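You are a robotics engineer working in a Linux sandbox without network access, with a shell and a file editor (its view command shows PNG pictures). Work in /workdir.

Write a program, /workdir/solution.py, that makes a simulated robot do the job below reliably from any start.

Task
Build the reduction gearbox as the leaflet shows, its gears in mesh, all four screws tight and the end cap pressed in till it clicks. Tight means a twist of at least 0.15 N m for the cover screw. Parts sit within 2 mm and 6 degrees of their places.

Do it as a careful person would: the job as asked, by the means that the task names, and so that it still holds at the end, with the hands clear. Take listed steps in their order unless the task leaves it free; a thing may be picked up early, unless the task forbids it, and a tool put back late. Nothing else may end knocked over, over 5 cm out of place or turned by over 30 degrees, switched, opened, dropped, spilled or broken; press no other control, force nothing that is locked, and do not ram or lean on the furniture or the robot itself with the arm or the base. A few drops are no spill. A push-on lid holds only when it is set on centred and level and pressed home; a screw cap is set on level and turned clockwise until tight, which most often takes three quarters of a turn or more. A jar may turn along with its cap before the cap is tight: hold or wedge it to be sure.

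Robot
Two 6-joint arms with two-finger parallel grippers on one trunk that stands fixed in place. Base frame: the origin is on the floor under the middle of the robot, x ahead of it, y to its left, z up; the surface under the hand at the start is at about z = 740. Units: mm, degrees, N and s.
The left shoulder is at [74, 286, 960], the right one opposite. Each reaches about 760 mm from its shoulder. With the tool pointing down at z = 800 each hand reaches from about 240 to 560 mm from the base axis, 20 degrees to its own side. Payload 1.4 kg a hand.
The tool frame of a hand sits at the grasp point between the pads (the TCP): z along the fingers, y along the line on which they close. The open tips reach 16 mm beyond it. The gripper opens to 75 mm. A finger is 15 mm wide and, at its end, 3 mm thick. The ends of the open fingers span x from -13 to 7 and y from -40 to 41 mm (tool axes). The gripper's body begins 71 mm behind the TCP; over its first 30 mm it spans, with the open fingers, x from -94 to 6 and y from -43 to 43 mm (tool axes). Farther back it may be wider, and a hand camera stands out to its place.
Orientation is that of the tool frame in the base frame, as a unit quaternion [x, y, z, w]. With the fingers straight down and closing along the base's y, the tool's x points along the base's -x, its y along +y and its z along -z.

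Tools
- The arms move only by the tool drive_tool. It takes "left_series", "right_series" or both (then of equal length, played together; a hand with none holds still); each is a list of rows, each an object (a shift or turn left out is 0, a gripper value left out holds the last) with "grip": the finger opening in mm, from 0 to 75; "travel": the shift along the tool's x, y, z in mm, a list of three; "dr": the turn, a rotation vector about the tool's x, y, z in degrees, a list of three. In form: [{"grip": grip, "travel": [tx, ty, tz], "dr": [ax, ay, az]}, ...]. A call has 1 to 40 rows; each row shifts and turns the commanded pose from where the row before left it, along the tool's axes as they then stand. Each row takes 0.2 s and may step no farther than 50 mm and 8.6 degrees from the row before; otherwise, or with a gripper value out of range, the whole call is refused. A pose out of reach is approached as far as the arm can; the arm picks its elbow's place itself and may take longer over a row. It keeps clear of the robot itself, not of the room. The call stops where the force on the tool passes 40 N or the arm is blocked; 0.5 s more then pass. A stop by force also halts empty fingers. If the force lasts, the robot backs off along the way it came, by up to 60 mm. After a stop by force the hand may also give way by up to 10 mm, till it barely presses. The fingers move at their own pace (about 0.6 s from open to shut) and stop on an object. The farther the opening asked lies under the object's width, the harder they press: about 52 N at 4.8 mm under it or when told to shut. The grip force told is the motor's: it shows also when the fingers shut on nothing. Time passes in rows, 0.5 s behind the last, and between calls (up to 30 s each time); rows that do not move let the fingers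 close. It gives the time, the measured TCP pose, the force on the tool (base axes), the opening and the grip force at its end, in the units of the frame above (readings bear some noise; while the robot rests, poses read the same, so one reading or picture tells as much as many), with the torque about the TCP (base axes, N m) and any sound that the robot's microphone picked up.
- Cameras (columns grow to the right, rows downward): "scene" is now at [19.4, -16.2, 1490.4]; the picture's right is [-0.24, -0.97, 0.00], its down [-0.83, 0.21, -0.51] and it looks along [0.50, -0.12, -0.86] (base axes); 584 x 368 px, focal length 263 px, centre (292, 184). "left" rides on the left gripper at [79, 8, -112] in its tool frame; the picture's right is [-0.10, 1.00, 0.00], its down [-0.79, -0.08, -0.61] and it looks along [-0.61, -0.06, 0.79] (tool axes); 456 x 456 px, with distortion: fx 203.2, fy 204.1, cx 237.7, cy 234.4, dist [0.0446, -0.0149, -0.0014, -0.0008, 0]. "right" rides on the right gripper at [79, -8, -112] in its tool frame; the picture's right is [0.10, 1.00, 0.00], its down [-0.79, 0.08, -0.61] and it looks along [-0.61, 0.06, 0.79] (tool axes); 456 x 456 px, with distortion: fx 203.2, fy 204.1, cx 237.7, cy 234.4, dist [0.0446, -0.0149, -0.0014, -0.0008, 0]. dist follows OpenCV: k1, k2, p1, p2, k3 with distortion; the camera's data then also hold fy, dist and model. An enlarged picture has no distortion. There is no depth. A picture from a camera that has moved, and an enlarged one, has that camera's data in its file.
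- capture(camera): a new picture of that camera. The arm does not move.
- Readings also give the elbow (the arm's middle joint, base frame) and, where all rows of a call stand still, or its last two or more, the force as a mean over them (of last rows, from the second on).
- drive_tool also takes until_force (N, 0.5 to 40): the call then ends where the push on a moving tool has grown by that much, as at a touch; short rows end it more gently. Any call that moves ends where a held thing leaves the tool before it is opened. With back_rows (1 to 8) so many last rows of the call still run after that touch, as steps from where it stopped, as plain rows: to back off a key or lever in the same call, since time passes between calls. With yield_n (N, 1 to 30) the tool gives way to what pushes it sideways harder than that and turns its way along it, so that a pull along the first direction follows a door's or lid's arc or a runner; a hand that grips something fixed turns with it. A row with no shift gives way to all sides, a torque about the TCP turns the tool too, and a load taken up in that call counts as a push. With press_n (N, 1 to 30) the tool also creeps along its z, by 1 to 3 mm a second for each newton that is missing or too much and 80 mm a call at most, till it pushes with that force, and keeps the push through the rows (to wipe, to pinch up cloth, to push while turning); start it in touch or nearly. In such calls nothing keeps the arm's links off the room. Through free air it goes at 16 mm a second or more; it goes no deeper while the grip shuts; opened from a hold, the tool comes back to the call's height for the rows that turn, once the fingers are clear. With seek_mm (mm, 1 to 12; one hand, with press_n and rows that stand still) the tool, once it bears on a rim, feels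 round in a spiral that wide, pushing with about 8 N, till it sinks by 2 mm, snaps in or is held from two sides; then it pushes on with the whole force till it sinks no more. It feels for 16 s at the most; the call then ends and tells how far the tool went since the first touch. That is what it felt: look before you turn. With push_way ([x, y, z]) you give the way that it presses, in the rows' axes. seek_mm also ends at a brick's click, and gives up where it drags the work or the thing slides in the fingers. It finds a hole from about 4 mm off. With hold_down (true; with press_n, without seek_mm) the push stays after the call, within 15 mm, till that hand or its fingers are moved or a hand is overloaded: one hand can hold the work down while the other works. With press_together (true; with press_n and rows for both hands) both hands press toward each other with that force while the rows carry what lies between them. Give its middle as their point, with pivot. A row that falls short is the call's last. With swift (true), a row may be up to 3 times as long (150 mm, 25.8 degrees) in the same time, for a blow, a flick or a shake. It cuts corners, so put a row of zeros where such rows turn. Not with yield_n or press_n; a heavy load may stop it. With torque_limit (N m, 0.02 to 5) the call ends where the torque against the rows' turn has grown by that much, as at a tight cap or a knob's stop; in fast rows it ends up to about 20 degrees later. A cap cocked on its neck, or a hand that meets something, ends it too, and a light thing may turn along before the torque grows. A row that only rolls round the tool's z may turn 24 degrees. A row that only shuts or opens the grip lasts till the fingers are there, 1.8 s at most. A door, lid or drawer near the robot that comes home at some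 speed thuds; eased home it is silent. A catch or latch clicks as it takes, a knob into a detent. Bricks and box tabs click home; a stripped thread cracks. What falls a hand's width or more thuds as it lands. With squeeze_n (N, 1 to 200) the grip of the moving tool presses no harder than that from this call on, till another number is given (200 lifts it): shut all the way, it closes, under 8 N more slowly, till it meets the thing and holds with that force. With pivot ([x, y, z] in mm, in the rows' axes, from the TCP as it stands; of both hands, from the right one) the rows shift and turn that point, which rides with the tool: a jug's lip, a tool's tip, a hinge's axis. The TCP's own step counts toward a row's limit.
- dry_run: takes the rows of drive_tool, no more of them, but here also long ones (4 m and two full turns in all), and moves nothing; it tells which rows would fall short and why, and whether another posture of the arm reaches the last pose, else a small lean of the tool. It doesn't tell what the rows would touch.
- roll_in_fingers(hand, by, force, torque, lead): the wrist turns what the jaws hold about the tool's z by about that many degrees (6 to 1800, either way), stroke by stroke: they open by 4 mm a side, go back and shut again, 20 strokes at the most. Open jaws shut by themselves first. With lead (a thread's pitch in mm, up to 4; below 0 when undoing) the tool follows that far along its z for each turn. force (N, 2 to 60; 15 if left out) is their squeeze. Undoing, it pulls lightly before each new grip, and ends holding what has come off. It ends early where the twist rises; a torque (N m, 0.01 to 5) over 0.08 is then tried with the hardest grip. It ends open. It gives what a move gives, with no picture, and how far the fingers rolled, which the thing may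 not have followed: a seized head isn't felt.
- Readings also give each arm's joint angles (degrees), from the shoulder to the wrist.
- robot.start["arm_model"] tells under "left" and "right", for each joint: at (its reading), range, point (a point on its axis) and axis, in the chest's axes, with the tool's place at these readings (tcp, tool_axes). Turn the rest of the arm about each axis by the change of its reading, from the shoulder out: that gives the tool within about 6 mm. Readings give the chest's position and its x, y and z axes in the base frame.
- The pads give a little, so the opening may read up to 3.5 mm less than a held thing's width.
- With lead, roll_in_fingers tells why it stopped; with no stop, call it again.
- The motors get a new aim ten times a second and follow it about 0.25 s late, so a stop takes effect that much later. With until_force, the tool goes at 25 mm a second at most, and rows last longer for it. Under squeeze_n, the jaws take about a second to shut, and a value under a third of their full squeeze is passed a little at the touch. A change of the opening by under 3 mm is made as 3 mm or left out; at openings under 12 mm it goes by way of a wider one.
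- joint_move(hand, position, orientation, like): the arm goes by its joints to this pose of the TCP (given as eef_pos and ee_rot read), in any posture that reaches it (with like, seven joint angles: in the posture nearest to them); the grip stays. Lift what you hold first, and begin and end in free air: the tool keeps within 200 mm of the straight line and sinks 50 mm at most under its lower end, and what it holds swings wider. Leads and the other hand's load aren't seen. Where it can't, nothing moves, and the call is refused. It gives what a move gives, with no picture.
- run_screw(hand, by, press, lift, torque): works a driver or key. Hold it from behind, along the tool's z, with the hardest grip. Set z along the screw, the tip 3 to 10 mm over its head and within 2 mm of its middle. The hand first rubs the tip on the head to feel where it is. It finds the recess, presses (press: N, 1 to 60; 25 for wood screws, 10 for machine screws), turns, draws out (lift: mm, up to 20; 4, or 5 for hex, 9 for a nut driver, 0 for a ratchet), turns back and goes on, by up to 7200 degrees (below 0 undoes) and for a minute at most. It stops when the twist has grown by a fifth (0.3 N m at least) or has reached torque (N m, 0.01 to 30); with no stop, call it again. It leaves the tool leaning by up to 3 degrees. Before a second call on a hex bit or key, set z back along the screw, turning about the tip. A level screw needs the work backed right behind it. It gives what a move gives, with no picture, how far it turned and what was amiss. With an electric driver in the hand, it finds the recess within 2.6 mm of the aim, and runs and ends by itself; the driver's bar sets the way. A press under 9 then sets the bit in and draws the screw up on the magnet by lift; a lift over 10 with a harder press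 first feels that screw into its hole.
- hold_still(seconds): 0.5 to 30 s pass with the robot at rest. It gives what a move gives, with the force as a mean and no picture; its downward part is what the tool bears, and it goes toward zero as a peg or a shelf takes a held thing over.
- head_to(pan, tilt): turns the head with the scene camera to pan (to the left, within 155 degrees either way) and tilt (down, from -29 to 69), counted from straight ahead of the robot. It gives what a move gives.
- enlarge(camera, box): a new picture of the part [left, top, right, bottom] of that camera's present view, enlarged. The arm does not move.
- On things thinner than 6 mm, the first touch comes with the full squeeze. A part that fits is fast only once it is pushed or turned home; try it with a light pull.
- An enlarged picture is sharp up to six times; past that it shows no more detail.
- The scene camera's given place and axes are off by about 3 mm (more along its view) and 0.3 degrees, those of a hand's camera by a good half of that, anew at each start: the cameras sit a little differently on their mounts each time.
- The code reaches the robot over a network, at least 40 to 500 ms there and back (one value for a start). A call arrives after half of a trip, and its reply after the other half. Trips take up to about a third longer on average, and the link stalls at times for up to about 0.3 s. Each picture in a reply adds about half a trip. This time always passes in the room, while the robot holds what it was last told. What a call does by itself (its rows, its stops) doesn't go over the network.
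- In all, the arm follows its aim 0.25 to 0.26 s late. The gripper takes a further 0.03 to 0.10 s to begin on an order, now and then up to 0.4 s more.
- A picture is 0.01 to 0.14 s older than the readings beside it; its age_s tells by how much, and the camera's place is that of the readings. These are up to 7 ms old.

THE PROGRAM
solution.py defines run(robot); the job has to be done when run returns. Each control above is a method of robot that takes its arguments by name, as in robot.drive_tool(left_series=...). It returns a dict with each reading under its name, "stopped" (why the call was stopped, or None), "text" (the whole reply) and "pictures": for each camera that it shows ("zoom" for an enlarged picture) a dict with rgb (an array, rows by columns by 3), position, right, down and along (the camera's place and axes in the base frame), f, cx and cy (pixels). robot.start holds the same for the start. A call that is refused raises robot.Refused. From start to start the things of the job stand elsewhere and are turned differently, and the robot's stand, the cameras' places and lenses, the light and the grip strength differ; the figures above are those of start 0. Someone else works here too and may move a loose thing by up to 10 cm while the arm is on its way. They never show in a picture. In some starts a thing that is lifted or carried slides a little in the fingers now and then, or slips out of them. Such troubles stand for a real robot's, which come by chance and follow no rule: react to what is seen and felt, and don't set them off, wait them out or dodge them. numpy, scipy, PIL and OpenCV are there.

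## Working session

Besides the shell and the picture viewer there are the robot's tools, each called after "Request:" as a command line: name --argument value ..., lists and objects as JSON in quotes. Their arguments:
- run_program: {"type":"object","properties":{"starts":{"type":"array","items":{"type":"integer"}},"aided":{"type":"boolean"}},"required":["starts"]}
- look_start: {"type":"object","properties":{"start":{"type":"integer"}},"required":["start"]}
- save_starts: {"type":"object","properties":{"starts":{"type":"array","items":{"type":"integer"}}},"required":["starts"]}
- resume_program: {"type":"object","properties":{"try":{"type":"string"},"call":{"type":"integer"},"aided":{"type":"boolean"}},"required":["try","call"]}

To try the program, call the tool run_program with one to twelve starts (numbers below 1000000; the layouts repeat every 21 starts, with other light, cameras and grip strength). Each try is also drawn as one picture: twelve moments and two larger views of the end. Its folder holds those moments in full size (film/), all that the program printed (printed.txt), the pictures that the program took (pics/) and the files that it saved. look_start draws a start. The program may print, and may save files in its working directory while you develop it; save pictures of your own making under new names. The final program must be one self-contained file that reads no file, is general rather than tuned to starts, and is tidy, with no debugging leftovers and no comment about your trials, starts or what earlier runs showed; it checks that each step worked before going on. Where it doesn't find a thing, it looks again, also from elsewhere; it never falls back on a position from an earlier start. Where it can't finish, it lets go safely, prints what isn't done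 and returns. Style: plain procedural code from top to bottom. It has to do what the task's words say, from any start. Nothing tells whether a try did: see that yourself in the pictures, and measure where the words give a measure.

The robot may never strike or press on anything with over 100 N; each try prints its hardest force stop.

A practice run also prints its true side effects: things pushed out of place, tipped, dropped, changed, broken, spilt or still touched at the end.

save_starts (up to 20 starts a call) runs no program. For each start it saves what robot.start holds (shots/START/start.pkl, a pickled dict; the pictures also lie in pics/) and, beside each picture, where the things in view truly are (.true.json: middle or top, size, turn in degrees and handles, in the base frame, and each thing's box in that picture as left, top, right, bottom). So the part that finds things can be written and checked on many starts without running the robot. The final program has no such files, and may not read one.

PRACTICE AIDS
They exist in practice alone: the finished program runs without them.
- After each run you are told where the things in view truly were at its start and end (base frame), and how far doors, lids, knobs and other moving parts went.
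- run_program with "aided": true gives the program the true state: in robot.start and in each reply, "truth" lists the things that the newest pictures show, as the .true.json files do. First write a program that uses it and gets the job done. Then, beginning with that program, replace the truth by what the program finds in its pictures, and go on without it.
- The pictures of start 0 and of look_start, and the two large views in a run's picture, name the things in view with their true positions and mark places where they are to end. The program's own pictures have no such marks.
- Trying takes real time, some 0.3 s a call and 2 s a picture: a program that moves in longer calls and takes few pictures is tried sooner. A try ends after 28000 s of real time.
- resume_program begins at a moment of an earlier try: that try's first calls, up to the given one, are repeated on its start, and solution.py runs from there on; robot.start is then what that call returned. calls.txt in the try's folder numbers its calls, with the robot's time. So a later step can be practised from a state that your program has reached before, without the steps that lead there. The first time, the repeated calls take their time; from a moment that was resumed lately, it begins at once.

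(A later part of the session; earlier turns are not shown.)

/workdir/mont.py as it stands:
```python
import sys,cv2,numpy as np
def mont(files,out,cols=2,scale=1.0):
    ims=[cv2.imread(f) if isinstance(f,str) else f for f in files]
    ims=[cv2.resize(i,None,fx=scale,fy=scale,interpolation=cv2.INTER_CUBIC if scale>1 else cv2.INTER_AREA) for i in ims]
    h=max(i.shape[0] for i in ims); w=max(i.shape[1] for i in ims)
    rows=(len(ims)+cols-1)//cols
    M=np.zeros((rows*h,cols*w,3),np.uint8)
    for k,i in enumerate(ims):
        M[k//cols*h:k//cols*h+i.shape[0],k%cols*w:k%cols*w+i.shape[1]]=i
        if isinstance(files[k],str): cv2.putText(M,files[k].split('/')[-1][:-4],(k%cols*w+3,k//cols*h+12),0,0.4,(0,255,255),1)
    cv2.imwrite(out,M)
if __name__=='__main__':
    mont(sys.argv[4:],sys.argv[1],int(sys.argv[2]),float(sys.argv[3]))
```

```bash
cd /workdir && cat src/7_steps.py src/9_run.py; cat tests/log.py
```

```text
# ---------------------------------------------------------------- building parts in

PITCH, THREAD = 1.25, 8.1   # of the screws, and how far they go into the housing
TIGHT = 0.25                # the twist that ends their turning, in N m
LAG = 2.7                   # a part that stays so far over its aim has been stopped
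CLEAR = BENCH + 92          # fingertips are clear of the gearbox at this height
SLAB = (6, 6, 1.5, 0.3, 0.3, 2)

# How far over its seat a part is held last, lined up first and last, and sunk.
DESCENTS = {"floor bearing": (5, (62, 10), (4.5,)), "shaft": (0, (62, 16), (8, 3, -1)), "cover": (0, (50, 12), (4, -1)),
            "end bearing": (11, (48, 37), (27, 17, 9)), "middle bearing": (11, (40, 16), (9,)),
            "screw": (THREAD, (34, 19), (12, 8)), "cap": (3, (35, 9), (4, 1.5))}
# What to try in turn where a part is stopped: shifts along and across the fingers, and a turn for gear teeth.
NUDGES = [(0, 0, 0), (0, 0, 9), (1.3, 0, -9), (-1.3, 0, 17), (0, 1.3, 4), (0, -1.3, -4), (2.4, 0, 13), (-2.4, 0, -13)]
# How far aside, above and leaning a part may seem to be when it is home, and when it has entered its seat.
HOME = {"bearing": (3, 1.6, 4), "cover": (5, 4, 2.5), "screw": (3, 3.5, 6), "cap": (3, 2, 4),
        **dict.fromkeys(SHAFTS, (4, 3.5, 5))}
ENTERED = {**HOME, "bearing": (3, 11, 15), "screw": (3, 12.5, 15), "cap": (3, 11, 15)}


def sight(hand, seat):
    """The pose of a seat as the hand finds it now. The held cover hides the housing from the hand
    camera, so for the cover the head camera tells how the two lie to each other."""
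    kind, pose = holding(hand)
    if kind != "cover":
        return look_at_gearbox(hand, 8) @ seat
    seen = look("scene", SHAPES["cover"], [pose], 12, SLAB)
    require(seen is not None, "the cover isn't seen over the housing")
    return pose @ inv(seen) @ state["housing"]["pose"] @ seat


def align(hand, seat, height, tolerance):
    """Brings the held thing to a height over its seat in the gearbox. Gives the seat's pose as seen."""
    for count in range(5):
        seen = sight(hand, seat)
        miss = (raised(seen, height) - holding(hand)[1])[:3, 3]
        if count == 4 or norm(miss[:2]) < tolerance and abs(miss[2]) < 3:
            return seen
        move(hand, [raised(seen, height) @ state["held"][hand][1]], step=12)


def sink(hand, seen, heights, back):
    """Lowers the held thing toward its seat through some heights. Where it is stopped, the hand wiggles
    it on a spiral, and a gear that stands on teeth also to and fro. Tells whether it got down; if not, it is lifted back."""
    thing, grasp = state["held"][hand]
    for height in heights:
        aim = raised(seen, height)
        move(hand, [aim @ grasp], step=3)
        if (holding(hand)[1] - aim)[2, 3] > LAG:
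            angles = np.radians(np.arange(1, 25) * 45)
            spiral = np.minimum(angles / 3, 3.5)[:, None] * np.c_[np.cos(angles), np.sin(angles), 0 * angles]
            turns = turn(Z, 10 * np.sin(angles / 3) * (thing["kind"] in SHAFTS and height > 5))
            move(hand, [*(frame(spiral) @ aim @ turns @ grasp), aim @ grasp], start=aim @ grasp)
            if (holding(hand)[1] - aim)[2, 3] > LAG + 1.5:
                move(hand, [raised(seen, back) @ grasp], step=6, start=aim @ grasp)
                return False
    return True


def insert(hand, seat, descent):
    """Carries the held part to the gearbox, lowers it into a seat and lets it go."""
    _, (first, last), heights = descent
    kind = holding(hand)[0]
    travel(hand, raised(state["housing"]["pose"] @ seat @ state["held"][hand][1], first))
    look_in_hand(hand)
    if kind != "cover":
        look_at_gearbox(hand, 20)
    align(hand, seat, first, 2.5)
    for along, across, angle in NUDGES:
        side = tool(hand)[:3, 1] * [1, 1, 0]
        shift = frame((along * np.cross(side, Z) + across * side) @ state["housing"]["pose"][:3, :3])
        seen = align(hand, shift @ seat @ turn(Z, angle * (kind in SHAFTS)), last, 0.7)
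        if sink(hand, seen, heights, last + 2):
            return let_go(hand, 2.5 if kind == "bearing" else 4, max(CLEAR - apply(tool(hand), 16 * Z)[2], 25))
        look_in_hand(hand)
    raise Trouble(f"the {kind} doesn't go in")


def offset(thing, seat):
    """How a part lies to a seat: aside, above and leaning."""
    pose = inv(state["housing"]["pose"] @ seat) @ thing["pose"]
    return np.array([norm(pose[:2, 3]), pose[2, 3], lean(pose)])


def lies_in(thing, seat, tolerances):
    return np.all(offset(thing, seat) < tolerances[thing["kind"]]) and offset(thing, seat)[1] > -6


def inspect(hand, thing):
    """Measures how a part lies in the gearbox, level or cocked. Gives its pose as the hand finds it."""
    kind, expected = thing["kind"], inv(state["housing"]["pose"]) @ thing["pose"]
    if kind == "cover":
        gearbox, spread = state["housing"]["pose"], (6, 6, 5, 4, 4, 2)
    else:
        gearbox, spread = look_at_gearbox(hand, 10, (kind, thing["pose"])), (2, 2, 4, 5, 5, 0.01)
    level = [gearbox @ raised(expected, rise) for rise in (0, -4, -9)]
    cocked = [pose @ turn(Z, way) @ turn(Y, angle) for pose in level for way in range(0, 360, 45) for angle in (9, 20)]
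    for guesses, least in ((level, 0.6), (level + cocked * (kind != "cover"), 0.45)):
        seen = look(hand, SHAPES[kind], guesses, 7, spread, least=least, heights=obstacles(thing)[0])
        if seen is not None:
            thing["pose"] = state["housing"]["pose"] @ inv(gearbox) @ seen
            return seen
    forget(thing)
    raise Trouble(f"the {kind} isn't seen in its seat")


def search_gearbox(kind, seats):
    """Looks down at the gearbox for a missing part, which may lie in a seat or have dropped on it."""
    centre = apply(state["housing"]["pose"], FLANGE * Z)
    views = {hand: viewpoints(hand, centre, ranges=(120, 90)) for hand in state["ready"]}
    hand = max(views, key=lambda hand: len(views[hand]))
    require(len(views[hand]), "the gearbox is out of reach")
    travel(hand, views[hand][0], grip=75)
    for seat in seats:
        thing = {"kind": kind, "pose": state["housing"]["pose"] @ raised(seat, 0 if kind in SHAFTS + ("cover",) else 9)}
        state["things"].append(thing)
        with suppress(Trouble):
            return inspect(hand, thing)
        forget(thing)
    if kind in ("bearing", "screw", "cap"):
        gearbox, covered = look_at_gearbox(hand, 20), not wanted()["cover"]
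        twins = [(other, gearbox @ seat) for other, seat in state["built"] if other == kind and seat[2, 3] == seats[0][2, 3]]
        poses = [gearbox @ resting(kind, (0, 0), leaning, azimuth, level) for level in ((57, 67) if covered else (13.5, FLANGE))
                 for leaning, azimuth in ([(78, azimuth) for azimuth in range(0, 360, 20)] if kind == "screw" else [(0, 0)])]
        seen = look(hand, SHAPES[kind], poses, 90, (6, 6, 5, 10, 10, 0.01), twins, least=0.6)
        thing = seen is not None and {"kind": kind, "pose": state["housing"]["pose"] @ inv(gearbox) @ seen}
        state["things"] += [thing] if thing and on_gearbox(thing) else []


def press(thing, seat, forces):
    """Presses a bearing or the cap home with the fingertips, harder each time till it clicks."""
    kind, pose = thing["kind"], state["housing"]["pose"] @ seat
    (costs,), (grasps,) = grasp_costs(kind, [raised(pose, 7)], 0, obstacles(thing), PRESSING_HOLDS)
    costs += np.repeat([0.5 * (hand in state["parked"]) for hand in SIDE], len(TILTS))
    require(np.isfinite(costs.min()), f"the {kind} can't be reached for pressing")
    hand, grasp = list(SIDE)[costs.argmin() // len(TILTS)], seat @ grasps[costs.argmin()]
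    clear = max(CLEAR - apply(state["housing"]["pose"] @ grasp, 16 * Z)[2], 25)
    travel(hand, raised(state["housing"]["pose"] @ grasp, clear), grip=PRESSING_HOLDS[kind][0]["width"])
    proud = max(offset(thing, seat)[1], 4)
    for height in (clear, proud + 8, proud + 3):
        aim = look_at_gearbox(hand, 20 if height == clear else 8, (kind, thing["pose"])) @ grasp
        command = raised(aim, height)
        move(hand, [command], step=12)
    for force in forces:
        command, start = straining(hand, aim, np.r_[-force * Z, 0, 0, 0]), command
        heard = state["heard"]
        if drive(hand, [command], step=4, rest=2, start=start)["stopped"]:
            command = None
        if command is None or state["heard"] != heard:
            break
    move(hand, [raised(aim, clear)], step=12, start=command)
    set_grip(hand, 45)
    thing["pose"] = raised(pose, 2)
    inspect(hand, thing)


def plan_strokes(foot, maps):
    """The hand, its grasp and the run of angles that turn a screw best."""
    plans = []
    for hand in SIDE:
        angles = heading(foot - arm_base(hand)) + np.arange(120, -121, -10)
        for tilt in (15, 22, 28, 35):
            grasp = frame(-2 * X) @ hold(13, 18, tilt)["pose"]
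            poses = frame(foot) @ turn(Z, angles) @ grasp
            fine = np.isfinite(effort(hand, poses, 13, 5, maps)) & (room(hand, poses) > 14)
            stroke = max((run[good] for run, good in zip(*(np.split(each, np.flatnonzero(~fine)) for each in (angles, fine)))), key=len)
            plans.append((len(stroke) - tilt / 5 - (hand in state["parked"]), hand, grasp, stroke))
    return max(plans, key=lambda plan: plan[0])[1:]


def tighten(thing, seat):
    """Turns a screw by its head, stroke by stroke, till two strokes running end at the tightening twist."""
    hand, grasp, angles = plan_strokes(apply(state["housing"]["pose"], seat[:3, 3]), obstacles(thing))
    require(len(angles) > 6, "the screw can't be reached for turning")

    def at(angle, sunk=0.0):
        return frame(np.r_[foot[:2], max(foot[2] - sunk, bottom)]) @ turn(Z, angle) @ grasp

    def arc(first, last):
        return np.linspace(first, last, int(abs(last - first) / 22) + 2)[1:]

    foot, bottom = thing["pose"][:3, 3], -np.inf
    travel(hand, raised(at(angles[len(angles) // 2]), 28), grip=23)
    foot = inspect(hand, thing)[:3, 3]
    require(lies_in(thing, seat, ENTERED), "the screw has missed its hole")
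    bottom, heights = foot[2] - offset(thing, seat)[1], obstacles(thing)[0]
    move(hand, [raised(at(angle), 14) for angle in arc(angles[len(angles) // 2], angles[0])], swift=True)
    move(hand, [raised(at(angles[0]), 9)])
    turned = stops = strokes = 0
    while stops < 2 and turned < (THREAD / PITCH + 2.5) * 360 and strokes < 60:
        seen = look(hand, SHAPES["screw"], [frame(foot)], 5, (2, 2, 0.3, 0.3, 0.3, 0.01), heights=heights)
        require(seen is not None, "the screw isn't seen in its hole")
        foot, strokes = seen[:3, 3], strokes + 1
        for _ in range(2):
            if norm((at(angles[0]) - tool(hand))[:3, 3]) > 1.1:
                move(hand, [at(angles[0])], step=8)
        poses = [at(angle, (angles[0] - angle) / 360 * PITCH) for angle in arc(angles[0], angles[-1])]
        stopped = drive(hand, poses, grip=0, start=at(angles[0]), swift=not stops, torque_limit=TIGHT)["stopped"]
        swept = (angles[0] - heading((tool(hand) @ inv(grasp))[:3, 0]) + 20) % 360 - 20
        if opening(hand) > 6:
            turned, stops = turned + swept, stops + 1 if "torque" in str(stopped) else 0
            foot = foot - Z * swept / 360 * PITCH
        move(hand, [at(angle) for angle in arc(angles[0] - swept, angles[0])], grip=23, swift=True,
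             start=None if stopped else poses[-1])
    move(hand, [raised(at(angle), 28) for angle in np.r_[angles[0], arc(angles[0], angles[len(angles) // 2])]], swift=True)
    thing["pose"] = state["housing"]["pose"] @ seat
    inspect(hand, thing)
    require(stops == 2, "the screw doesn't get tight")


# ---------------------------------------------------------------- the steps

def awkwardness(poses, maps):
    """How ill places of the housing suit the work of the two arms."""
    points = apply(poses, [(x, 0, 0) for x in POCKETS] + [(x, y, 0) for x, y in SCREW_HOLES])
    far = np.array([norm((points - arm_base(hand))[..., :2], axis=-1) for hand in SIDE])
    pockets, screws = np.maximum(far[..., :3] - 505, 0) / 60, np.maximum(far[..., 3:].min(0) - 490, 0) / 30
    return (pockets ** 2).sum((0, 2)) + (screws ** 2).sum(1)


def lifting_cost(poses, maps):
    """What it costs to take the cover from places on the bench to the housing."""
    seats = state["housing"]["pose"] @ frame(FLANGE * Z) @ turn(Z, np.array([0, 180]))
    putting = grasp_costs("cover", seats, 2.5, maps)[0].min(0)
    return (2 * grasp_costs("cover", poses, 6, maps)[0] + putting - putting.min()).min(1)


def prepare():
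    """Calibrates the arms, and slides the housing to where both can work on it."""
    calibrate()
    for _ in range(3):
        if not relocate(state["housing"], awkwardness):
            break
        calibrate()


def install(kind, seats, descent):
    """Builds a part in at one of some seats, from wherever it lies now, and checks that it is home."""
    seats = [seat for seat in seats if not any(other in SHAFTS and kind in SHAFTS and np.allclose(seat[:2, 3], taken[:2, 3])
                                               for other, taken in state["built"])]
    if state["attempt"] and len(loose(kind)) < wanted()[kind]:
        search_gearbox(kind, seats)
    if not loose(kind) or state["attempt"] > 2 and len(loose(kind)) < wanted()[kind]:
        scan(kind)
    require(loose(kind), f"no {kind} is found")
    thing = loose(kind)[0]
    seat = min(seats, key=lambda seat: offset(thing, seat)[0])
    if not lies_in(thing, seat, ENTERED):
        if kind == "cover":
            while relocate(thing, lifting_cost):
                survey(head_tiles())
                require(loose(kind), "the cover isn't found")
                thing = loose(kind)[0]
            find_housing()
        rise = descent[0]
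        plan = fetch([thing] if on_gearbox(thing) else loose(kind), [state["housing"]["pose"] @ raised(seat, rise) for seat in seats])
        thing, seat = plan["thing"], raised(inv(state["housing"]["pose"]) @ plan["target"], -rise)
        insert(plan["hand"], seat, descent)
        if kind != "screw":
            inspect(plan["hand"], thing)
            require(lies_in(thing, seat, ENTERED), f"the {kind} has missed its seat")
    if kind == "screw":
        tighten(thing, seat)
    elif kind == "cap":
        press(thing, seat, (10, 18, 26))
    elif kind == "bearing" and (seat[2, 3] > FLANGE or not lies_in(thing, seat, HOME)):
        press(thing, seat, (2, 7))
    require(lies_in(thing, seat, HOME), f"the {kind} isn't home")
    forget(thing)
    state["built"].append((kind, seat))


def find_housing():
    """Measures the open gearbox with the head camera."""
    for hand in SIDE:
        park(hand)
    seen = look("scene", gearbox_shape(), [state["housing"]["pose"]], 15, SLAB)
    require(seen is not None, "the gearbox isn't seen where it was")
    state["housing"]["pose"] = standing(*apply(seen, Z * FLANGE)[:2], heading(seen[:3, 0]))


def free_hands():
    """Puts down what a hand still holds."""
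    for hand in SIDE:
        if state["held"][hand] and opening(hand) > 5:
            with suppress(Trouble):
                put_away(hand)
        if state["held"][hand]:
            state["held"][hand] = None
            set_grip(hand, opening(hand) + 10)


def persist(step, *arguments):
    """Does a step; after a trouble it frees the hands, looks at the bench again and starts over.
    Gives the last trouble if the step still fails."""
    state["shunned"] = []
    for state["attempt"] in range(9):
        try:
            if state["attempt"] and step is not prepare:
                survey(head_tiles())
            return step(*arguments)
        except (Trouble, ValueError, cv2.error) as trouble:
            last = trouble
            state["shunned"] += [tool(hand) for hand in SIDE if hand not in state["parked"]]
            free_hands()
    return last


def run(robot):
    def seats(height, *places):
        return [frame([x, y, height]) for x, y in places]

    ends = (POCKETS[0], 0), (POCKETS[2], 0)
    steps = [("housing", prepare)]
    steps += [("floor bearing", install, "bearing", seats(POCKET_FLOOR, (x, 0)), DESCENTS["floor bearing"]) for x in POCKETS]
    steps += [("output shaft", install, "output", seats(POCKET_FLOOR, *ends), DESCENTS["shaft"]),
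              ("cluster gear", install, "cluster", seats(POCKET_FLOOR, (0, 0)), DESCENTS["shaft"]),
              ("input pinion", install, "pinion", seats(POCKET_FLOOR, *ends), DESCENTS["shaft"]),
              ("cover", install, "cover", seats(FLANGE, (0, 0)), DESCENTS["cover"])]
    steps += [("cover bearing", install, "bearing", seats(FLANGE + 6, (x, 0)), DESCENTS["end bearing" if x else "middle bearing"])
              for x in POCKETS]
    steps += [("screw", install, "screw", seats(FLANGE - THREAD, hole), DESCENTS["screw"]) for hole in SCREW_HOLES]
    steps += [("end cap", install, "cap", seats(FLANGE + 14, (0, 0)), DESCENTS["cap"])]

    wake(robot)
    while steps:
        trouble = persist(*steps[0][1:])
        if trouble:
            print(f"Stopped because {trouble}. Not done: {', '.join(step[0] for step in steps)}.")
            break
        del steps[0]
    for hand in SIDE:
        with suppress(Trouble):
            park(hand)


# ======== practice-only logging
import pickle, time, os, traceback, gzip
np.set_printoptions(suppress=True, precision=2, linewidth=200)
DEV = {"n": 0, "fits": [], "looks": [], "step": -1, "resume": None, "until": 99, "troubles": 0}
def log(*a): print("[%d %.0fs]" % (DEV["n"], state.get("read", {}).get("clock", 0)), *a, file=open("log.txt", "a"))
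def wrap(f):
    old = globals()[f.__name__[1:]]
    globals()[f.__name__[1:]] = lambda *a, **k: f(old, *a, **k)
def _trouble(self, *a):
    DEV["troubles"] += 1
    log("TROUBLE", *a, "<", [fr.name for fr in traceback.extract_stack()[:-1] if fr.name[0] not in "_<" and "solution" in fr.filename][::-1][:6])
    Exception.__init__(self, *a)
Trouble.__init__ = _trouble
@wrap
def _call(old, control, **k):
    DEV["n"] += 1
    r = old(control, **k)
    if r.get("heard"): log("HEARD", r["heard"])
    if r.get("stopped"): log("STOP", r["stopped"][:90])
    return r
@wrap
def _enlarged(old, *a):
    v = old(*a); v["n"] = DEV["n"]; return v
@wrap
def _fit(old, view, model, pose, *a, **k):
    r = old(view, model, pose, *a, **k)
    if "n" in view:
        kind = [n for n, m in SHAPES.items() if m is model]
        DEV["fits"].append((view["n"], kind[0] if kind else list(state["built"]) if "parts" in model else model, view["pose"], view["f"], view["centre"], r[0], r[1], pose, np.packbits(view["free"] > 0.5) if not DEV["fits"] or DEV["fits"][-1][0] != view["n"] else None))
    return r
def save(name):
    keep = {k: v for k, v in state.items() if k != "robot"}
    keep["read"] = {k: v for k, v in state["read"].items() if k != "pictures"}
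    keep["lens"] = {k: dict(v, rgb=np.zeros(v["rgb"].shape[:2] + (0,)), free=None) for k, v in state["lens"].items()}
    pickle.dump((DEV["n"], keep), gzip.open("%s.pkl.gz" % name, "wb", compresslevel=1))
def restore(robot, path):
    DEV["n"], keep = pickle.load(gzip.open(path, "rb"))
    state.update(keep, robot=robot)
    state["read"].update({k: v for k, v in robot.start.items() if k != "pictures"})
def dump(): pickle.dump(DEV["fits"], open("fits.pkl", "wb")); pickle.dump(DEV["looks"], open("looks.pkl", "wb"))
@wrap
def _wake(old, robot):
    if DEV["resume"]: restore(robot, "/workdir/runs/%s/step%d.pkl.gz" % DEV["resume"])
    else: old(robot)
@wrap
def _persist(old, step, *a):
    DEV["step"] += 1
    if DEV["resume"] and DEV["step"] < DEV["resume"][1]: return None
    if DEV["step"] > DEV["until"]: return "enough"
    save("step%d" % DEV["step"]); log("==== STEP", DEV["step"], *a[:1])
    try: return old(step, *a)
    finally: dump()
def _noisy(name):
    old = globals()[name]
    def f(*a):
        try: return old(*a)
        except Trouble: raise
        except Exception: log("Traceback", traceback.format_exc()); raise
    globals()[name] = f
for _n in ("prepare", "install", "survey"): _noisy(_n)
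def guarded(f):
    def run(robot):
        try: f(robot)
        except Exception: log(traceback.format_exc()); print(traceback.format_exc()[-300:])
        finally: dump(); log("END built", len(state["built"]), "troubles", DEV["troubles"])
    return run
run = guarded(run)
def F(hand, what=""):
    r = state["read"]; log(what, "at", tool(hand)[:3, 3].round(1), "F", r[hand + "_contact_force"], "T", r[hand + "_wrist_torque"], "open", opening(hand), r[hand + "_grip_force"])
def rel(pose, H=None):
    H = state["housing"]["pose"] if H is None else H
    p = inv(H) @ pose
    return "%s lean %.1f" % (p[:3, 3].round(2), lean(p))
def snap(hand, size=1.0):
    c = tool(hand) @ state["mount"][hand]; w = dict(state["lens"][hand], pose=c)
    enlarged(hand, w, pixels(w, apply(tool(hand), [0, 0, 16])), size); log(" snap")
@wrap
def _look(old, hand, model, poses, *a, **k):
    r = old(hand, model, poses, *a, **k); DEV["looks"].append((DEV["n"], poses, a[:2]))
    log("   look", hand[0], ([n for n, m in SHAPES.items() if m is model] + ["gearbox"])[0], "q %.2f" % DEV["q"], None if r is None else untwist(inv(poses[0]) @ r).round(1))
    return r
@wrap
def _sink(old, hand, seen, heights, back):
    for h in heights:
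        ok = old(hand, seen, [h], back); log("  sink", h, "ok" if ok else "BLOCKED", rel(holding(hand)[1], seen), state["read"][hand + "_contact_force"])
        if not ok: return False
    return True
@wrap
def _align(old, hand, seat, height, *a, **k):
    r = old(hand, seat, height, *a, **k); log("  aligned", height, rel(holding(hand)[1], r)); return r
@wrap
def _plan_carry(old, thing, *a, **k):
    t = time.process_time(); p = old(thing, *a, **k)
    log(" plan", thing["kind"], thing["pose"][:3, 3].round(), "lean %.0f" % lean(thing["pose"]), p["hand"], "cost %.2f" % p["cost"], "final" if p["final"] else "stage %s lean %.0f" % (p["target"][:3, 3].round(), lean(p["target"])),
        "w", p["width"], "gap", p["gap"], "tilts %.0f %.0f" % tuple(np.degrees(np.arcsin(-(q @ p["grasp"])[2, 0])) for q in (thing["pose"], p["target"])), "%.1fs" % (time.process_time() - t))
    return p
@wrap
def _plan_slide(old, thing, *a):
    t = time.process_time(); p = old(thing, *a)
    if np.isfinite(p["cost"]): log(" SLIDE plan", thing["kind"], p["hand"], "%.1f" % p["cost"], p["path"][0][:2, 3].round(), "->", p["path"][-1][:2, 3].round(), "yaw %.0f -> %.0f" % tuple(heading(p["path"][k][:3, 0]) for k in (0, -1)), "w", p["width"], "at", p["grasp"][:2, 3].round(), "tilt %.0f" % (180 - lean(p["grasp"])), [t["kind"] for t in p["in way"]], "%.1fs" % (time.process_time() - t))
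    else: log(" SLIDE plan none")
    return p
@wrap
def _pick(old, plan):
    log(" PICK", plan["thing"]["kind"], plan["hand"])
    if not old(plan): return log("  REPLAN")
    log("  picked", opening(plan["hand"]), state["read"][plan["hand"] + "_grip_force"], untwist(inv(plan["grasp"]) @ state["held"][plan["hand"]][1]).round(1))
    return True
@wrap
def _plan_snatch(old, thing, maps):
    p = old(thing, maps); log(" SNATCH", thing["pose"][:3, 3].round(), "cost %.2f" % p["cost"], *((p["hand"], p["width"], untwist(turn(Y, 78) @ p["grasp"]).round(), p["target"][:2, 3].round()) if "hand" in p else ())); return p
@wrap
def _straining(old, hand, pose, load):
    log("   strain", load.round(1), "at", tool(hand)[:3, 3].round(1), "aim-here", (pose - tool(hand))[:3, 3].round(1), untwist(pose @ inv(tool(hand)))[5].round(1), "F", state["read"][hand + "_contact_force"], "open", opening(hand))
    return old(hand, pose, load)
@wrap
def _survey(old, tiles):
    t = time.process_time(); old(tiles)
    log(" SURVEY %.0fs" % (time.process_time() - t), "yaw %.1f" % heading(state["housing"]["pose"][:3, 0]), " ".join("%s%s%s" % (t["kind"][:3], middle_of(t["kind"], t["pose"])[:2].round().astype(int), "L%.0f" % lean(t["pose"]) if lean(t["pose"]) > 3 else "") for t in state["things"]))
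@wrap
def _scan(old, kind):
    log(" SCAN", kind); old(kind); log(" scanned", [t["pose"][:3, 3].round() for t in loose(kind)])
@wrap
def _solve_offsets(old, s):
    r = old(s); log("   offsets", s[-1][0], state["offsets"][s[-1][0]].round(1), "misses", r[1].round(1)); return r
@wrap
def _inspect(old, hand, thing):
    r = old(hand, thing); log("  INSPECT", thing["kind"], rel(thing["pose"])); return r
@wrap
def _plan_strokes(old, foot, maps):
    r = old(foot, maps); log("  strokes", r[0], "tilt %.0f" % (180 - lean(r[1])), "range", 10 * len(r[2]) - 10); return r
@wrap
def _set_down(old, hand, target, *a):
    log(" SET DOWN", target[:3, 3].round(), "lean %.0f" % lean(target)); old(hand, target, *a)
@wrap
def _drive(old, hand, poses, *a, **k):
    if len(poses) == 25 and state["held"][hand]: log("   WIGGLE from", (tool(hand) - poses[-1])[:3, 3].round(1))
    r = old(hand, poses, *a, **k)
    if len(poses) and norm((poses[-1] - tool(hand))[:3, 3]) > 22 and "torque_limit" not in k: log("   SHORT", (poses[-1] - tool(hand))[:3, 3].round(), "at", tool(hand)[:3, 3].round(), len(poses), r["text"][:330].replace("\n", " "))
    if "torque_limit" in k: log("   stroke", (inv(tool(hand)) @ poses[-1])[:3, 3].round(1), "z %.1f" % poses[-1][2, 3], opening(hand), r[hand + "_wrist_torque"][2])
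    return r
@wrap
def _plan_rake(old, thing, maps):
    p = old(thing, maps); log(" RAKE plan", thing["pose"][:3, 3].round(), "cost %.2f" % p["cost"], *((p["hand"], p["stroke"].round(), "tilt %.0f" % (180 - lean(p["touch"]))) if "hand" in p else ())); return p
@wrap
def _rake(old, plan):
    a = plan["thing"]["pose"]; log(" RAKE", plan["thing"]["kind"]); old(plan); log(" RAKED", (middle_of(plan["thing"]["kind"], plan["thing"]["pose"]) - middle_of(plan["thing"]["kind"], a)).round(1))
@wrap
def _let_go(old, hand, *a):
    log("  let go", opening(hand)); old(hand, *a)
@wrap
def _recognise(old, view, model, *a):
    r = old(view, model, *a); DEV["q"] = r[1]; return r
@wrap
def _search_gearbox(old, kind, seats):
    log(" SCAN gearbox", kind); old(kind, seats); log(" scanned", [(rel(t["pose"])) for t in loose(kind) if on_gearbox(t)])
```

```bash
cd /workdir && for s in 101 107 110 111 113 115 117; do echo "== $s"; grep -E "TROUBLE|END|SHORT|Traceback" runs/034_start$s/log.txt | cut -c1-220; tail -n 25 runs/034_start$s/printed.txt | head -5; done; ls runs/034_start101; cat ed.py; cat dev.py | head -80
```

```text
== 101
[38 95s] TROUBLE the bearing isn't where it was < ['require', 'locate', 'pick', 'fetch', 'relocate', 'prepare']
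[578 981s] TROUBLE the screw isn't home < ['require', 'install', 'f', 'persist', 'run', 'run']
[899 1653s] END built 15 troubles 2
== 107
[105 204s] TROUBLE the output isn't where it was < ['require', 'locate', 'pick', 'fetch', 'install', 'f']
[775 1685s] END built 15 troubles 1
== 110
[441 809s] TROUBLE the bearing isn't where it was < ['require', 'locate', 'rake', 'fetch', 'install', 'f']
[902 1832s] END built 15 troubles 1
== 111
[759 1606s] END built 15 troubles 0
== 113
[135 214s] TROUBLE the cluster isn't where it was < ['require', 'locate', 'pick', 'fetch', 'install', 'f']
[146 240s] TROUBLE the cluster isn't seen in its seat < ['inspect', 'search_gearbox', 'install', 'f', 'persist', 'run']
[163 281s] TROUBLE no cluster is found < ['require', 'install', 'f', 'persist', 'run', 'run']
[812 1523s] END built 15 troubles 3
== 115
[371 614s] TROUBLE stopped in row 8 (left hand): the held thing left the tool; the commanded pose is now the measured one < ['require', 'move', 'travel', 'insert', 'install', 'f']
[865 1589s] END built 15 troubles 1
== 117
[496 916s] TROUBLE the fingers have missed the screw < ['pick', 'fetch', 'install', 'f', 'persist', 'run']
[840 1658s] END built 15 troubles 1
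calls.txt
film
film.png
fits.pkl
log.txt
looks.pkl
pics
printed.txt
solution.py
step0.pkl.gz
step1.pkl.gz
step10.pkl.gz
step11.pkl.gz
step12.pkl.gz
step13.pkl.gz
step14.pkl.gz
step15.pkl.gz
step2.pkl.gz
step3.pkl.gz
step4.pkl.gz
step5.pkl.gz
step6.pkl.gz
step7.pkl.gz
step8.pkl.gz
step9.pkl.gz
"sub(file, old, new): exact single replacement in src/"
import glob
def sub(n,old,new):
    f=glob.glob('/workdir/src/%s_*.py'%n)[0] if isinstance(n,int) else n
    s=open(f).read();assert s.count(old)==1,(f,s.count(old),old[:60]);open(f,'w').write(s.replace(old,new))
def between(n,a,b,new):
    f=glob.glob('/workdir/src/%s_*.py'%n)[0] if isinstance(n,int) else n
    s=open(f).read();assert s.count(a)==1,(f,s.count(a),a);i=s.index(a);j=s.index(b,i+1) if b else len(s);open(f,'w').write(s[:i]+new+s[j:])
"Development helpers: loads the program's parts without its run()."
import glob,pickle,sys,time
for _f in sorted(glob.glob('/workdir/src/[0-8]*.py')): exec(compile(open(_f).read(),_f,'exec'))
from mont import mont
np.set_printoptions(suppress=True,precision=2,linewidth=170)
def draw(view,items,k=1,gamma=.7):
    im=(255*(np.clip(view['rgb'][:,:,::-1],0,255)/255)**gamma).astype('u1')
    im=cv2.resize(im,None,fx=k,fy=k,interpolation=cv2.INTER_CUBIC)
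    for kind,pose in items:
        _,at,n,pol=visible_edges(view,SHAPES[kind] if isinstance(kind,str) else kind,pose,True)
        for u,s in zip((at+.5)*k-.5,in_sight(view,at)):
            if abs(u).max()<5000: cv2.circle(im,tuple((u*16).astype(int)),9,(0,255,255) if s else (255,0,255),-1,cv2.LINE_AA,4)
    return im

import gzip
def log(*a): print(*a)
def load_state(p):
    n,k=pickle.load(gzip.open(glob.glob('/workdir/runs/'+p.replace('_','_start',1)+'.pkl.gz')[0],'rb'));state.update(k);return n
import json,os
def zoom_files(run):
    ns=[int(l.split()[0]) for l in open(run+'/calls.txt') if 'enlarge' in l];fs=sorted(glob.glob(run+'/pics/*_zoom.png'),key=lambda f:int(os.path.basename(f).split('_')[0]))
    return dict(zip(ns[::-1],fs[::-1]))
def saved_view(run,n):
    f=zoom_files('/workdir/runs/'+run.replace('_','_start'))[n];j=json.load(open(f[:-4]+'.json'));j['rgb']=cv2.imread(f)[:,:,::-1];return as_view(j)
```

```bash
cd /workdir && python lg.py 034_104 9 | head -90 | cut -c1-200; echo; python lg.py 034_106 9 | head -70 | cut -c1-200
```

```text
##### 034_104
[282 404s] STEP 9 bearing
  [308 450s] look l bearing q 0.32 None
  [322 472s] look l bearing q 0.41 None
  [323 472s] TROUBLE the bearing isn't home <f
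  [330 483s] plan bearing [ 370. -157. 799.] lean 20 left cost inf final w 28 gap 6 tilts -20 0 0.2s
  [330 483s] TROUBLE the bearing can't be grasped where it lies <fetch,f
  [336 483s] plan bearing [ 370. -157. 799.] lean 20 left cost inf final w 28 gap 6 tilts -20 0 0.2s
  [336 483s] TROUBLE the bearing can't be grasped where it lies <fetch,f
  [342 483s] plan bearing [ 370. -157. 799.] lean 20 left cost inf final w 28 gap 6 tilts -20 0 0.2s
  [342 483s] TROUBLE the bearing can't be grasped where it lies <fetch,f
  [348 483s] plan bearing [ 370. -157. 799.] lean 20 left cost inf final w 28 gap 6 tilts -20 0 0.2s
  [348 483s] TROUBLE the bearing can't be grasped where it lies <fetch,f
  [354 483s] plan bearing [ 370. -157. 799.] lean 20 left cost inf final w 28 gap 6 tilts -20 0 0.2s
  [354 483s] TROUBLE the bearing can't be grasped where it lies <fetch,f
  [360 483s] plan bearing [ 370. -157. 799.] lean 20 left cost inf final w 28 gap 6 tilts -20 0 0.2s
  [360 483s] TROUBLE the bearing can't be grasped where it lies <fetch,f
  [366 483s] plan bearing [ 370. -157. 799.] lean 20 left cost inf final w 28 gap 6 tilts -20 0 0.2s
  [366 483s] TROUBLE the bearing can't be grasped where it lies <fetch,f
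  [372 483s] plan bearing [ 370. -157. 799.] lean 20 left cost inf final w 28 gap 6 tilts -20 0 0.3s
  [372 483s] TROUBLE the bearing can't be grasped where it lies <fetch,f
  [372 483s] END built 8 troubles 10

##### 034_106
[329 537s] STEP 9 bearing
  [353 574s] TROUBLE the bearing has missed its seat <f
  [360 583s] plan bearing [424. 97. 802.] lean 17 left cost inf final w 28 gap 6 tilts -8 0 0.2s
  [360 583s] TROUBLE the bearing can't be grasped where it lies <fetch,f
  [366 583s] plan bearing [424. 97. 802.] lean 17 left cost inf final w 28 gap 6 tilts -8 0 0.3s
  [366 583s] TROUBLE the bearing can't be grasped where it lies <fetch,f
  [372 583s] plan bearing [424. 97. 802.] lean 17 left cost inf final w 28 gap 6 tilts -8 0 0.2s
  [372 583s] TROUBLE the bearing can't be grasped where it lies <fetch,f
  [378 583s] plan bearing [424. 97. 802.] lean 17 left cost inf final w 28 gap 6 tilts -8 0 0.2s
  [378 583s] TROUBLE the bearing can't be grasped where it lies <fetch,f
  [384 583s] plan bearing [424. 97. 802.] lean 17 left cost inf final w 28 gap 6 tilts -8 0 0.3s
  [384 583s] TROUBLE the bearing can't be grasped where it lies <fetch,f
  [390 583s] plan bearing [424. 97. 802.] lean 17 left cost inf final w 28 gap 6 tilts -8 0 0.3s
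  [390 583s] TROUBLE the bearing can't be grasped where it lies <fetch,f
  [396 583s] plan bearing [424. 97. 802.] lean 17 left cost inf final w 28 gap 6 tilts -8 0 0.2s
  [396 583s] TROUBLE the bearing can't be grasped where it lies <fetch,f
  [402 583s] plan bearing [424. 97. 802.] lean 17 left cost inf final w 28 gap 6 tilts -8 0 0.3s
  [402 583s] TROUBLE the bearing can't be grasped where it lies <fetch,f
  [402 583s] END built 8 troubles 10
```

```bash
cd /workdir && awk '/STEP 9/,/TROUBLE/' runs/034_start104/log.txt | cut -c1-190; echo; awk '/STEP 9/,/TROUBLE/' runs/034_start106/log.txt | cut -c1-190; for s in 101 107 110 111 113 115 117; do echo "== $s"; awk '/STEP 9/,/STEP 10/' runs/034_start$s/log.txt | grep -E "sink|INSPECT|plan|let go" | cut -c1-150; done
```

```text
[282 404s] ==== STEP 9 bearing
[282 404s]  plan bearing [664.  67. 740.] lean 0 left cost 2.17 final w 28 gap 6 tilts 42 42 0.2s
[282 404s]  PICK bearing left
[285 420s]    look l bearing q 1.00 [-0.9  1.9 -5.2  0.5  0.3 -0. ]
[287 421s]    look l bearing q 0.98 [-1.2 -2.5 -0.1  0.1  0.2  0. ]
[289 422s]    look l bearing q 0.99 [-0.1 -0.2  0.2  0.   0.1 -0. ]
[291 424s]    look l bearing q 0.97 [ 0.8 -0.1  1.7 -0.1  0.  -0. ]
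[294 427s]   picked 26.7 58.9 [ 2.5 -0.   0.8  0.1  0.1 -0.1]
[296 430s]    look l bearing q 0.96 [-0.7  0.2 -1.3  0.2 -0.2  0. ]
[297 430s]    look l gearbox q 0.88 [ 0.6 -0.9  1.7 -0.   0.3  0.1]
[298 430s]    look l gearbox q 0.84 [-0.4 -0.   1.6 -0.1  0.3 -0.1]
[298 430s]   aligned 40 [ 2.06  0.35 38.17] lean 0.7
[299 430s]    look l gearbox q 0.85 [-0.3 -0.2  1.6 -0.1  0.3  0. ]
[301 440s]    look l gearbox q 0.91 [-0.3  0.1  1.2 -0.1  0.3  0.1]
[303 444s]    look l gearbox q 0.91 [-0.3  0.   0.9 -0.   0.3 -0.1]
[303 444s]   aligned 16 [ 0.31  0.07 17.  ] lean 0.1
[304 447s]   sink 9 ok [ 0.54 -0.75 10.03] lean 0.2 [0.5, 0.9, 1.7]
[304 447s]   let go 26.7
[307 450s]    look l gearbox q 0.87 [-1.8  0.7  1.6 -0.2  0.3 -0. ]
[308 450s]    look l bearing q 0.32 None
[309 450s]    look l bearing q 0.97 [   0.7    0.9   -4.1   20.8    5.6 -178.4]
[309 450s]   INSPECT bearing [-0.41 -1.14 61.82] lean 14.0
[311 456s]    look l gearbox q 0.86 [ 0.4  0.6  1.7  0.1  0.1 -0.2]
[313 459s]    look l gearbox q 0.83 [ 0.6 -0.8  1.8 -0.   0.2  0.2]
[315 462s]    look l gearbox q 0.83 [ 1.  -0.6  1.9  0.   0.1  0.1]
[316 466s]    strain [-0. -0. -2.  0.  0.  0.] at [ 366.  -151.7  833.6] aim-here [  1.2   0.6 -11.7] 0.1 F [-0.5, 0.8, 0.7] open 18.6
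[317 468s]    strain [-0. -0. -7.  0.  0.  0.] at [ 366.2 -149.9  825.3] aim-here [ 1.1 -1.2 -3.4] -0.0 F [-3.4, 2.9, 6.5] open 18.6
[321 472s]    look l gearbox q 0.84 [-1.2  0.3  2.2 -0.1  0.2 -0.2]
[322 472s]    look l bearing q 0.41 None
[323 472s]    look l bearing q 0.84 [  1.5   2.4   1.5 -31.6   0.2 177.2]
[323 472s]   INSPECT bearing [-0.99 -1.56 58.52] lean 20.2
[323 472s] TROUBLE the bearing isn't home < ['require', 'install', 'f', 'persist', 'run', 'run']

[329 537s] ==== STEP 9 bearing
[329 537s]  plan bearing [515. 471. 740.] lean 0 left cost 0.10 final w 28 gap 6 tilts 10 10 0.2s
[329 537s]  PICK bearing left
[331 544s]    look l bearing q 1.00 [-1.   1.3 -1.5  0.2 -0.  -0. ]
[333 546s]    look l bearing q 1.00 [-0.6  1.   0.1  0.2  0.1 -0. ]
[335 547s]    look l bearing q 1.00 [-0.   0.5  0.2  0.1 -0.  -0. ]
[337 548s]    look l bearing q 1.00 [-0.2  0.6  0.2  0.1  0.   0. ]
[339 551s]   picked 26.6 53.2 [ 0.6 -0.  -0.6  0.  -0.3 -0.2]
[341 555s]    look l bearing q 0.93 [ 0.3 -0.  -0.7 -0.2 -0.3  0. ]
[342 555s]    look l gearbox q 0.84 [ 1.5  1.8  0.8  0.1 -0.5  0.4]
[343 555s]    look l gearbox q 0.86 [ 0.1 -0.8  1.  -0.5 -0.3 -0.3]
[345 562s]    look l gearbox q 0.87 [ 0.2  0.5  0.9 -0.5 -0.3 -0. ]
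[345 562s]   aligned 40 [ 0.24 -0.99 39.78] lean 0.2
[346 562s]    look l gearbox q 0.82 [ 0.2 -0.5  0.8 -0.5 -0.3 -0. ]
[348 568s]    look l gearbox q 0.93 [-0.1  0.6  1.3  0.5 -0.1  0.4]
[348 568s]   aligned 16 [-0.48  0.41 17.37] lean 1.0
[349 572s]   sink 9 ok [-0.62  1.01 10.26] lean 0.5 [-2.4, 0.8, 2.7]
[349 572s]   let go 26.6
[352 574s]    look l gearbox q 0.91 [ 0.  -1.4  1.5  0.8 -0.2 -0.4]
[353 574s]    look l bearing q 1.00 [ 0.3  0.4 -4.6 15.   8.7 -0. ]
[353 574s]   INSPECT bearing [ 0.03  1.34 61.91] lean 17.4
[353 574s] TROUBLE the bearing has missed its seat < ['require', 'install', 'f', 'persist', 'run', 'run']
== 101
[411 677s]  plan bearing [ 348. -568.  740.] lean 0 right cost 0.20 final w 28 gap 6 tilts 10 10 0.2s
[435 724s]   sink 9 ok [ 0.12 -0.21  9.55] lean 0.1 [0.4, 0.5, 0.6]
[435 724s]   let go 26.7
[439 726s]   INSPECT bearing [-0.66  0.26 58.32] lean 7.8
[452 748s]   INSPECT bearing [-0.28 -0.01 54.48] lean 0.3
== 107
[310 603s]  plan bearing [410. 323. 740.] lean 0 left cost 0.66 final w 28 gap 6 tilts 20 20 0.2s
[328 644s]   sink 9 ok [ 0.11 -0.14  9.47] lean 0.1 [-1.3, -1.3, 1.4]
[328 644s]   let go 26.5
[332 647s]   INSPECT bearing [-0.23 -0.1  54.23] lean 0.3
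[345 675s]   INSPECT bearing [-0.14 -0.22 54.03] lean 0.2
== 110
[396 712s]  plan bearing [626. 333. 740.] lean 0 left cost 0.78 final w 28 gap 6 tilts 28 28 0.2s
[415 760s]   sink 9 ok [0.63 0.44 8.44] lean 0.3 [-1.6, 1.5, 2.4]
[415 760s]   let go 26.4
[419 763s]   INSPECT bearing [ 0.09 -0.46 56.71] lean 10.7
[432 788s]   INSPECT bearing [ 0.31 -0.14 53.73] lean 0.3
== 111
[342 664s]  plan bearing [445. 249. 740.] lean 0 left cost 0.94 final w 28 gap 6 tilts 28 28 0.2s
[361 709s]   sink 9 ok [ 0.71 -0.12  9.85] lean 0.3 [2.4, -4.4, 2.6]
[361 709s]   let go 26.7
[365 712s]   INSPECT bearing [ 0.16 -0.05 54.02] lean 0.1
[379 750s]   INSPECT bearing [-0.04  0.35 54.67] lean 0.4
== 113
[302 517s]  plan bearing [522. 276. 740.] lean 0 left cost 0.10 final w 28 gap 6 tilts 10 10 0.2s
[320 548s]   sink 9 ok [ 0.36 -1.06  9.91] lean 0.2 [0.3, 0.0, 1.8]
[320 548s]   let go 26.4
[324 550s]   INSPECT bearing [ 0.25  0.15 54.48] lean 0.2
[337 574s]   INSPECT bearing [ 0.12  0.15 54.96] lean 0.4
== 115
[363 594s]  plan bearing [356. 385. 740.] lean 0 left cost 0.40 final w 28 gap 6 tilts 20 20 0.2s
[379 619s]  plan bearing [428. 345. 740.] lean 0 left cost 0.40 final w 28 gap 6 tilts 20 20 0.2s
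[397 665s]   sink 9 ok [ 0.63 -0.55  9.92] lean 0.2 [-0.6, -0.7, -0.4]
[397 665s]   let go 26.5
[402 667s]   INSPECT bearing [ 0.37 -0.53 56.33] lean 10.1
[415 690s]   INSPECT bearing [ 0.37 -0.09 54.27] lean 0.4
== 117
[310 549s]  plan bearing [624. 184. 740.] lean 0 left cost 0.89 final w 28 gap 6 tilts 28 28 0.2s
[333 601s]   sink 9 ok [-0.34  0.49 11.05] lean 0.5 [0.8, -0.7, 0.3]
[333 601s]   let go 26.7
[337 604s]   INSPECT bearing [ 0.18 -0.45 54.65] lean 0.5
[350 627s]   INSPECT bearing [-0.45 -0.49 54.43] lean 0.6
```

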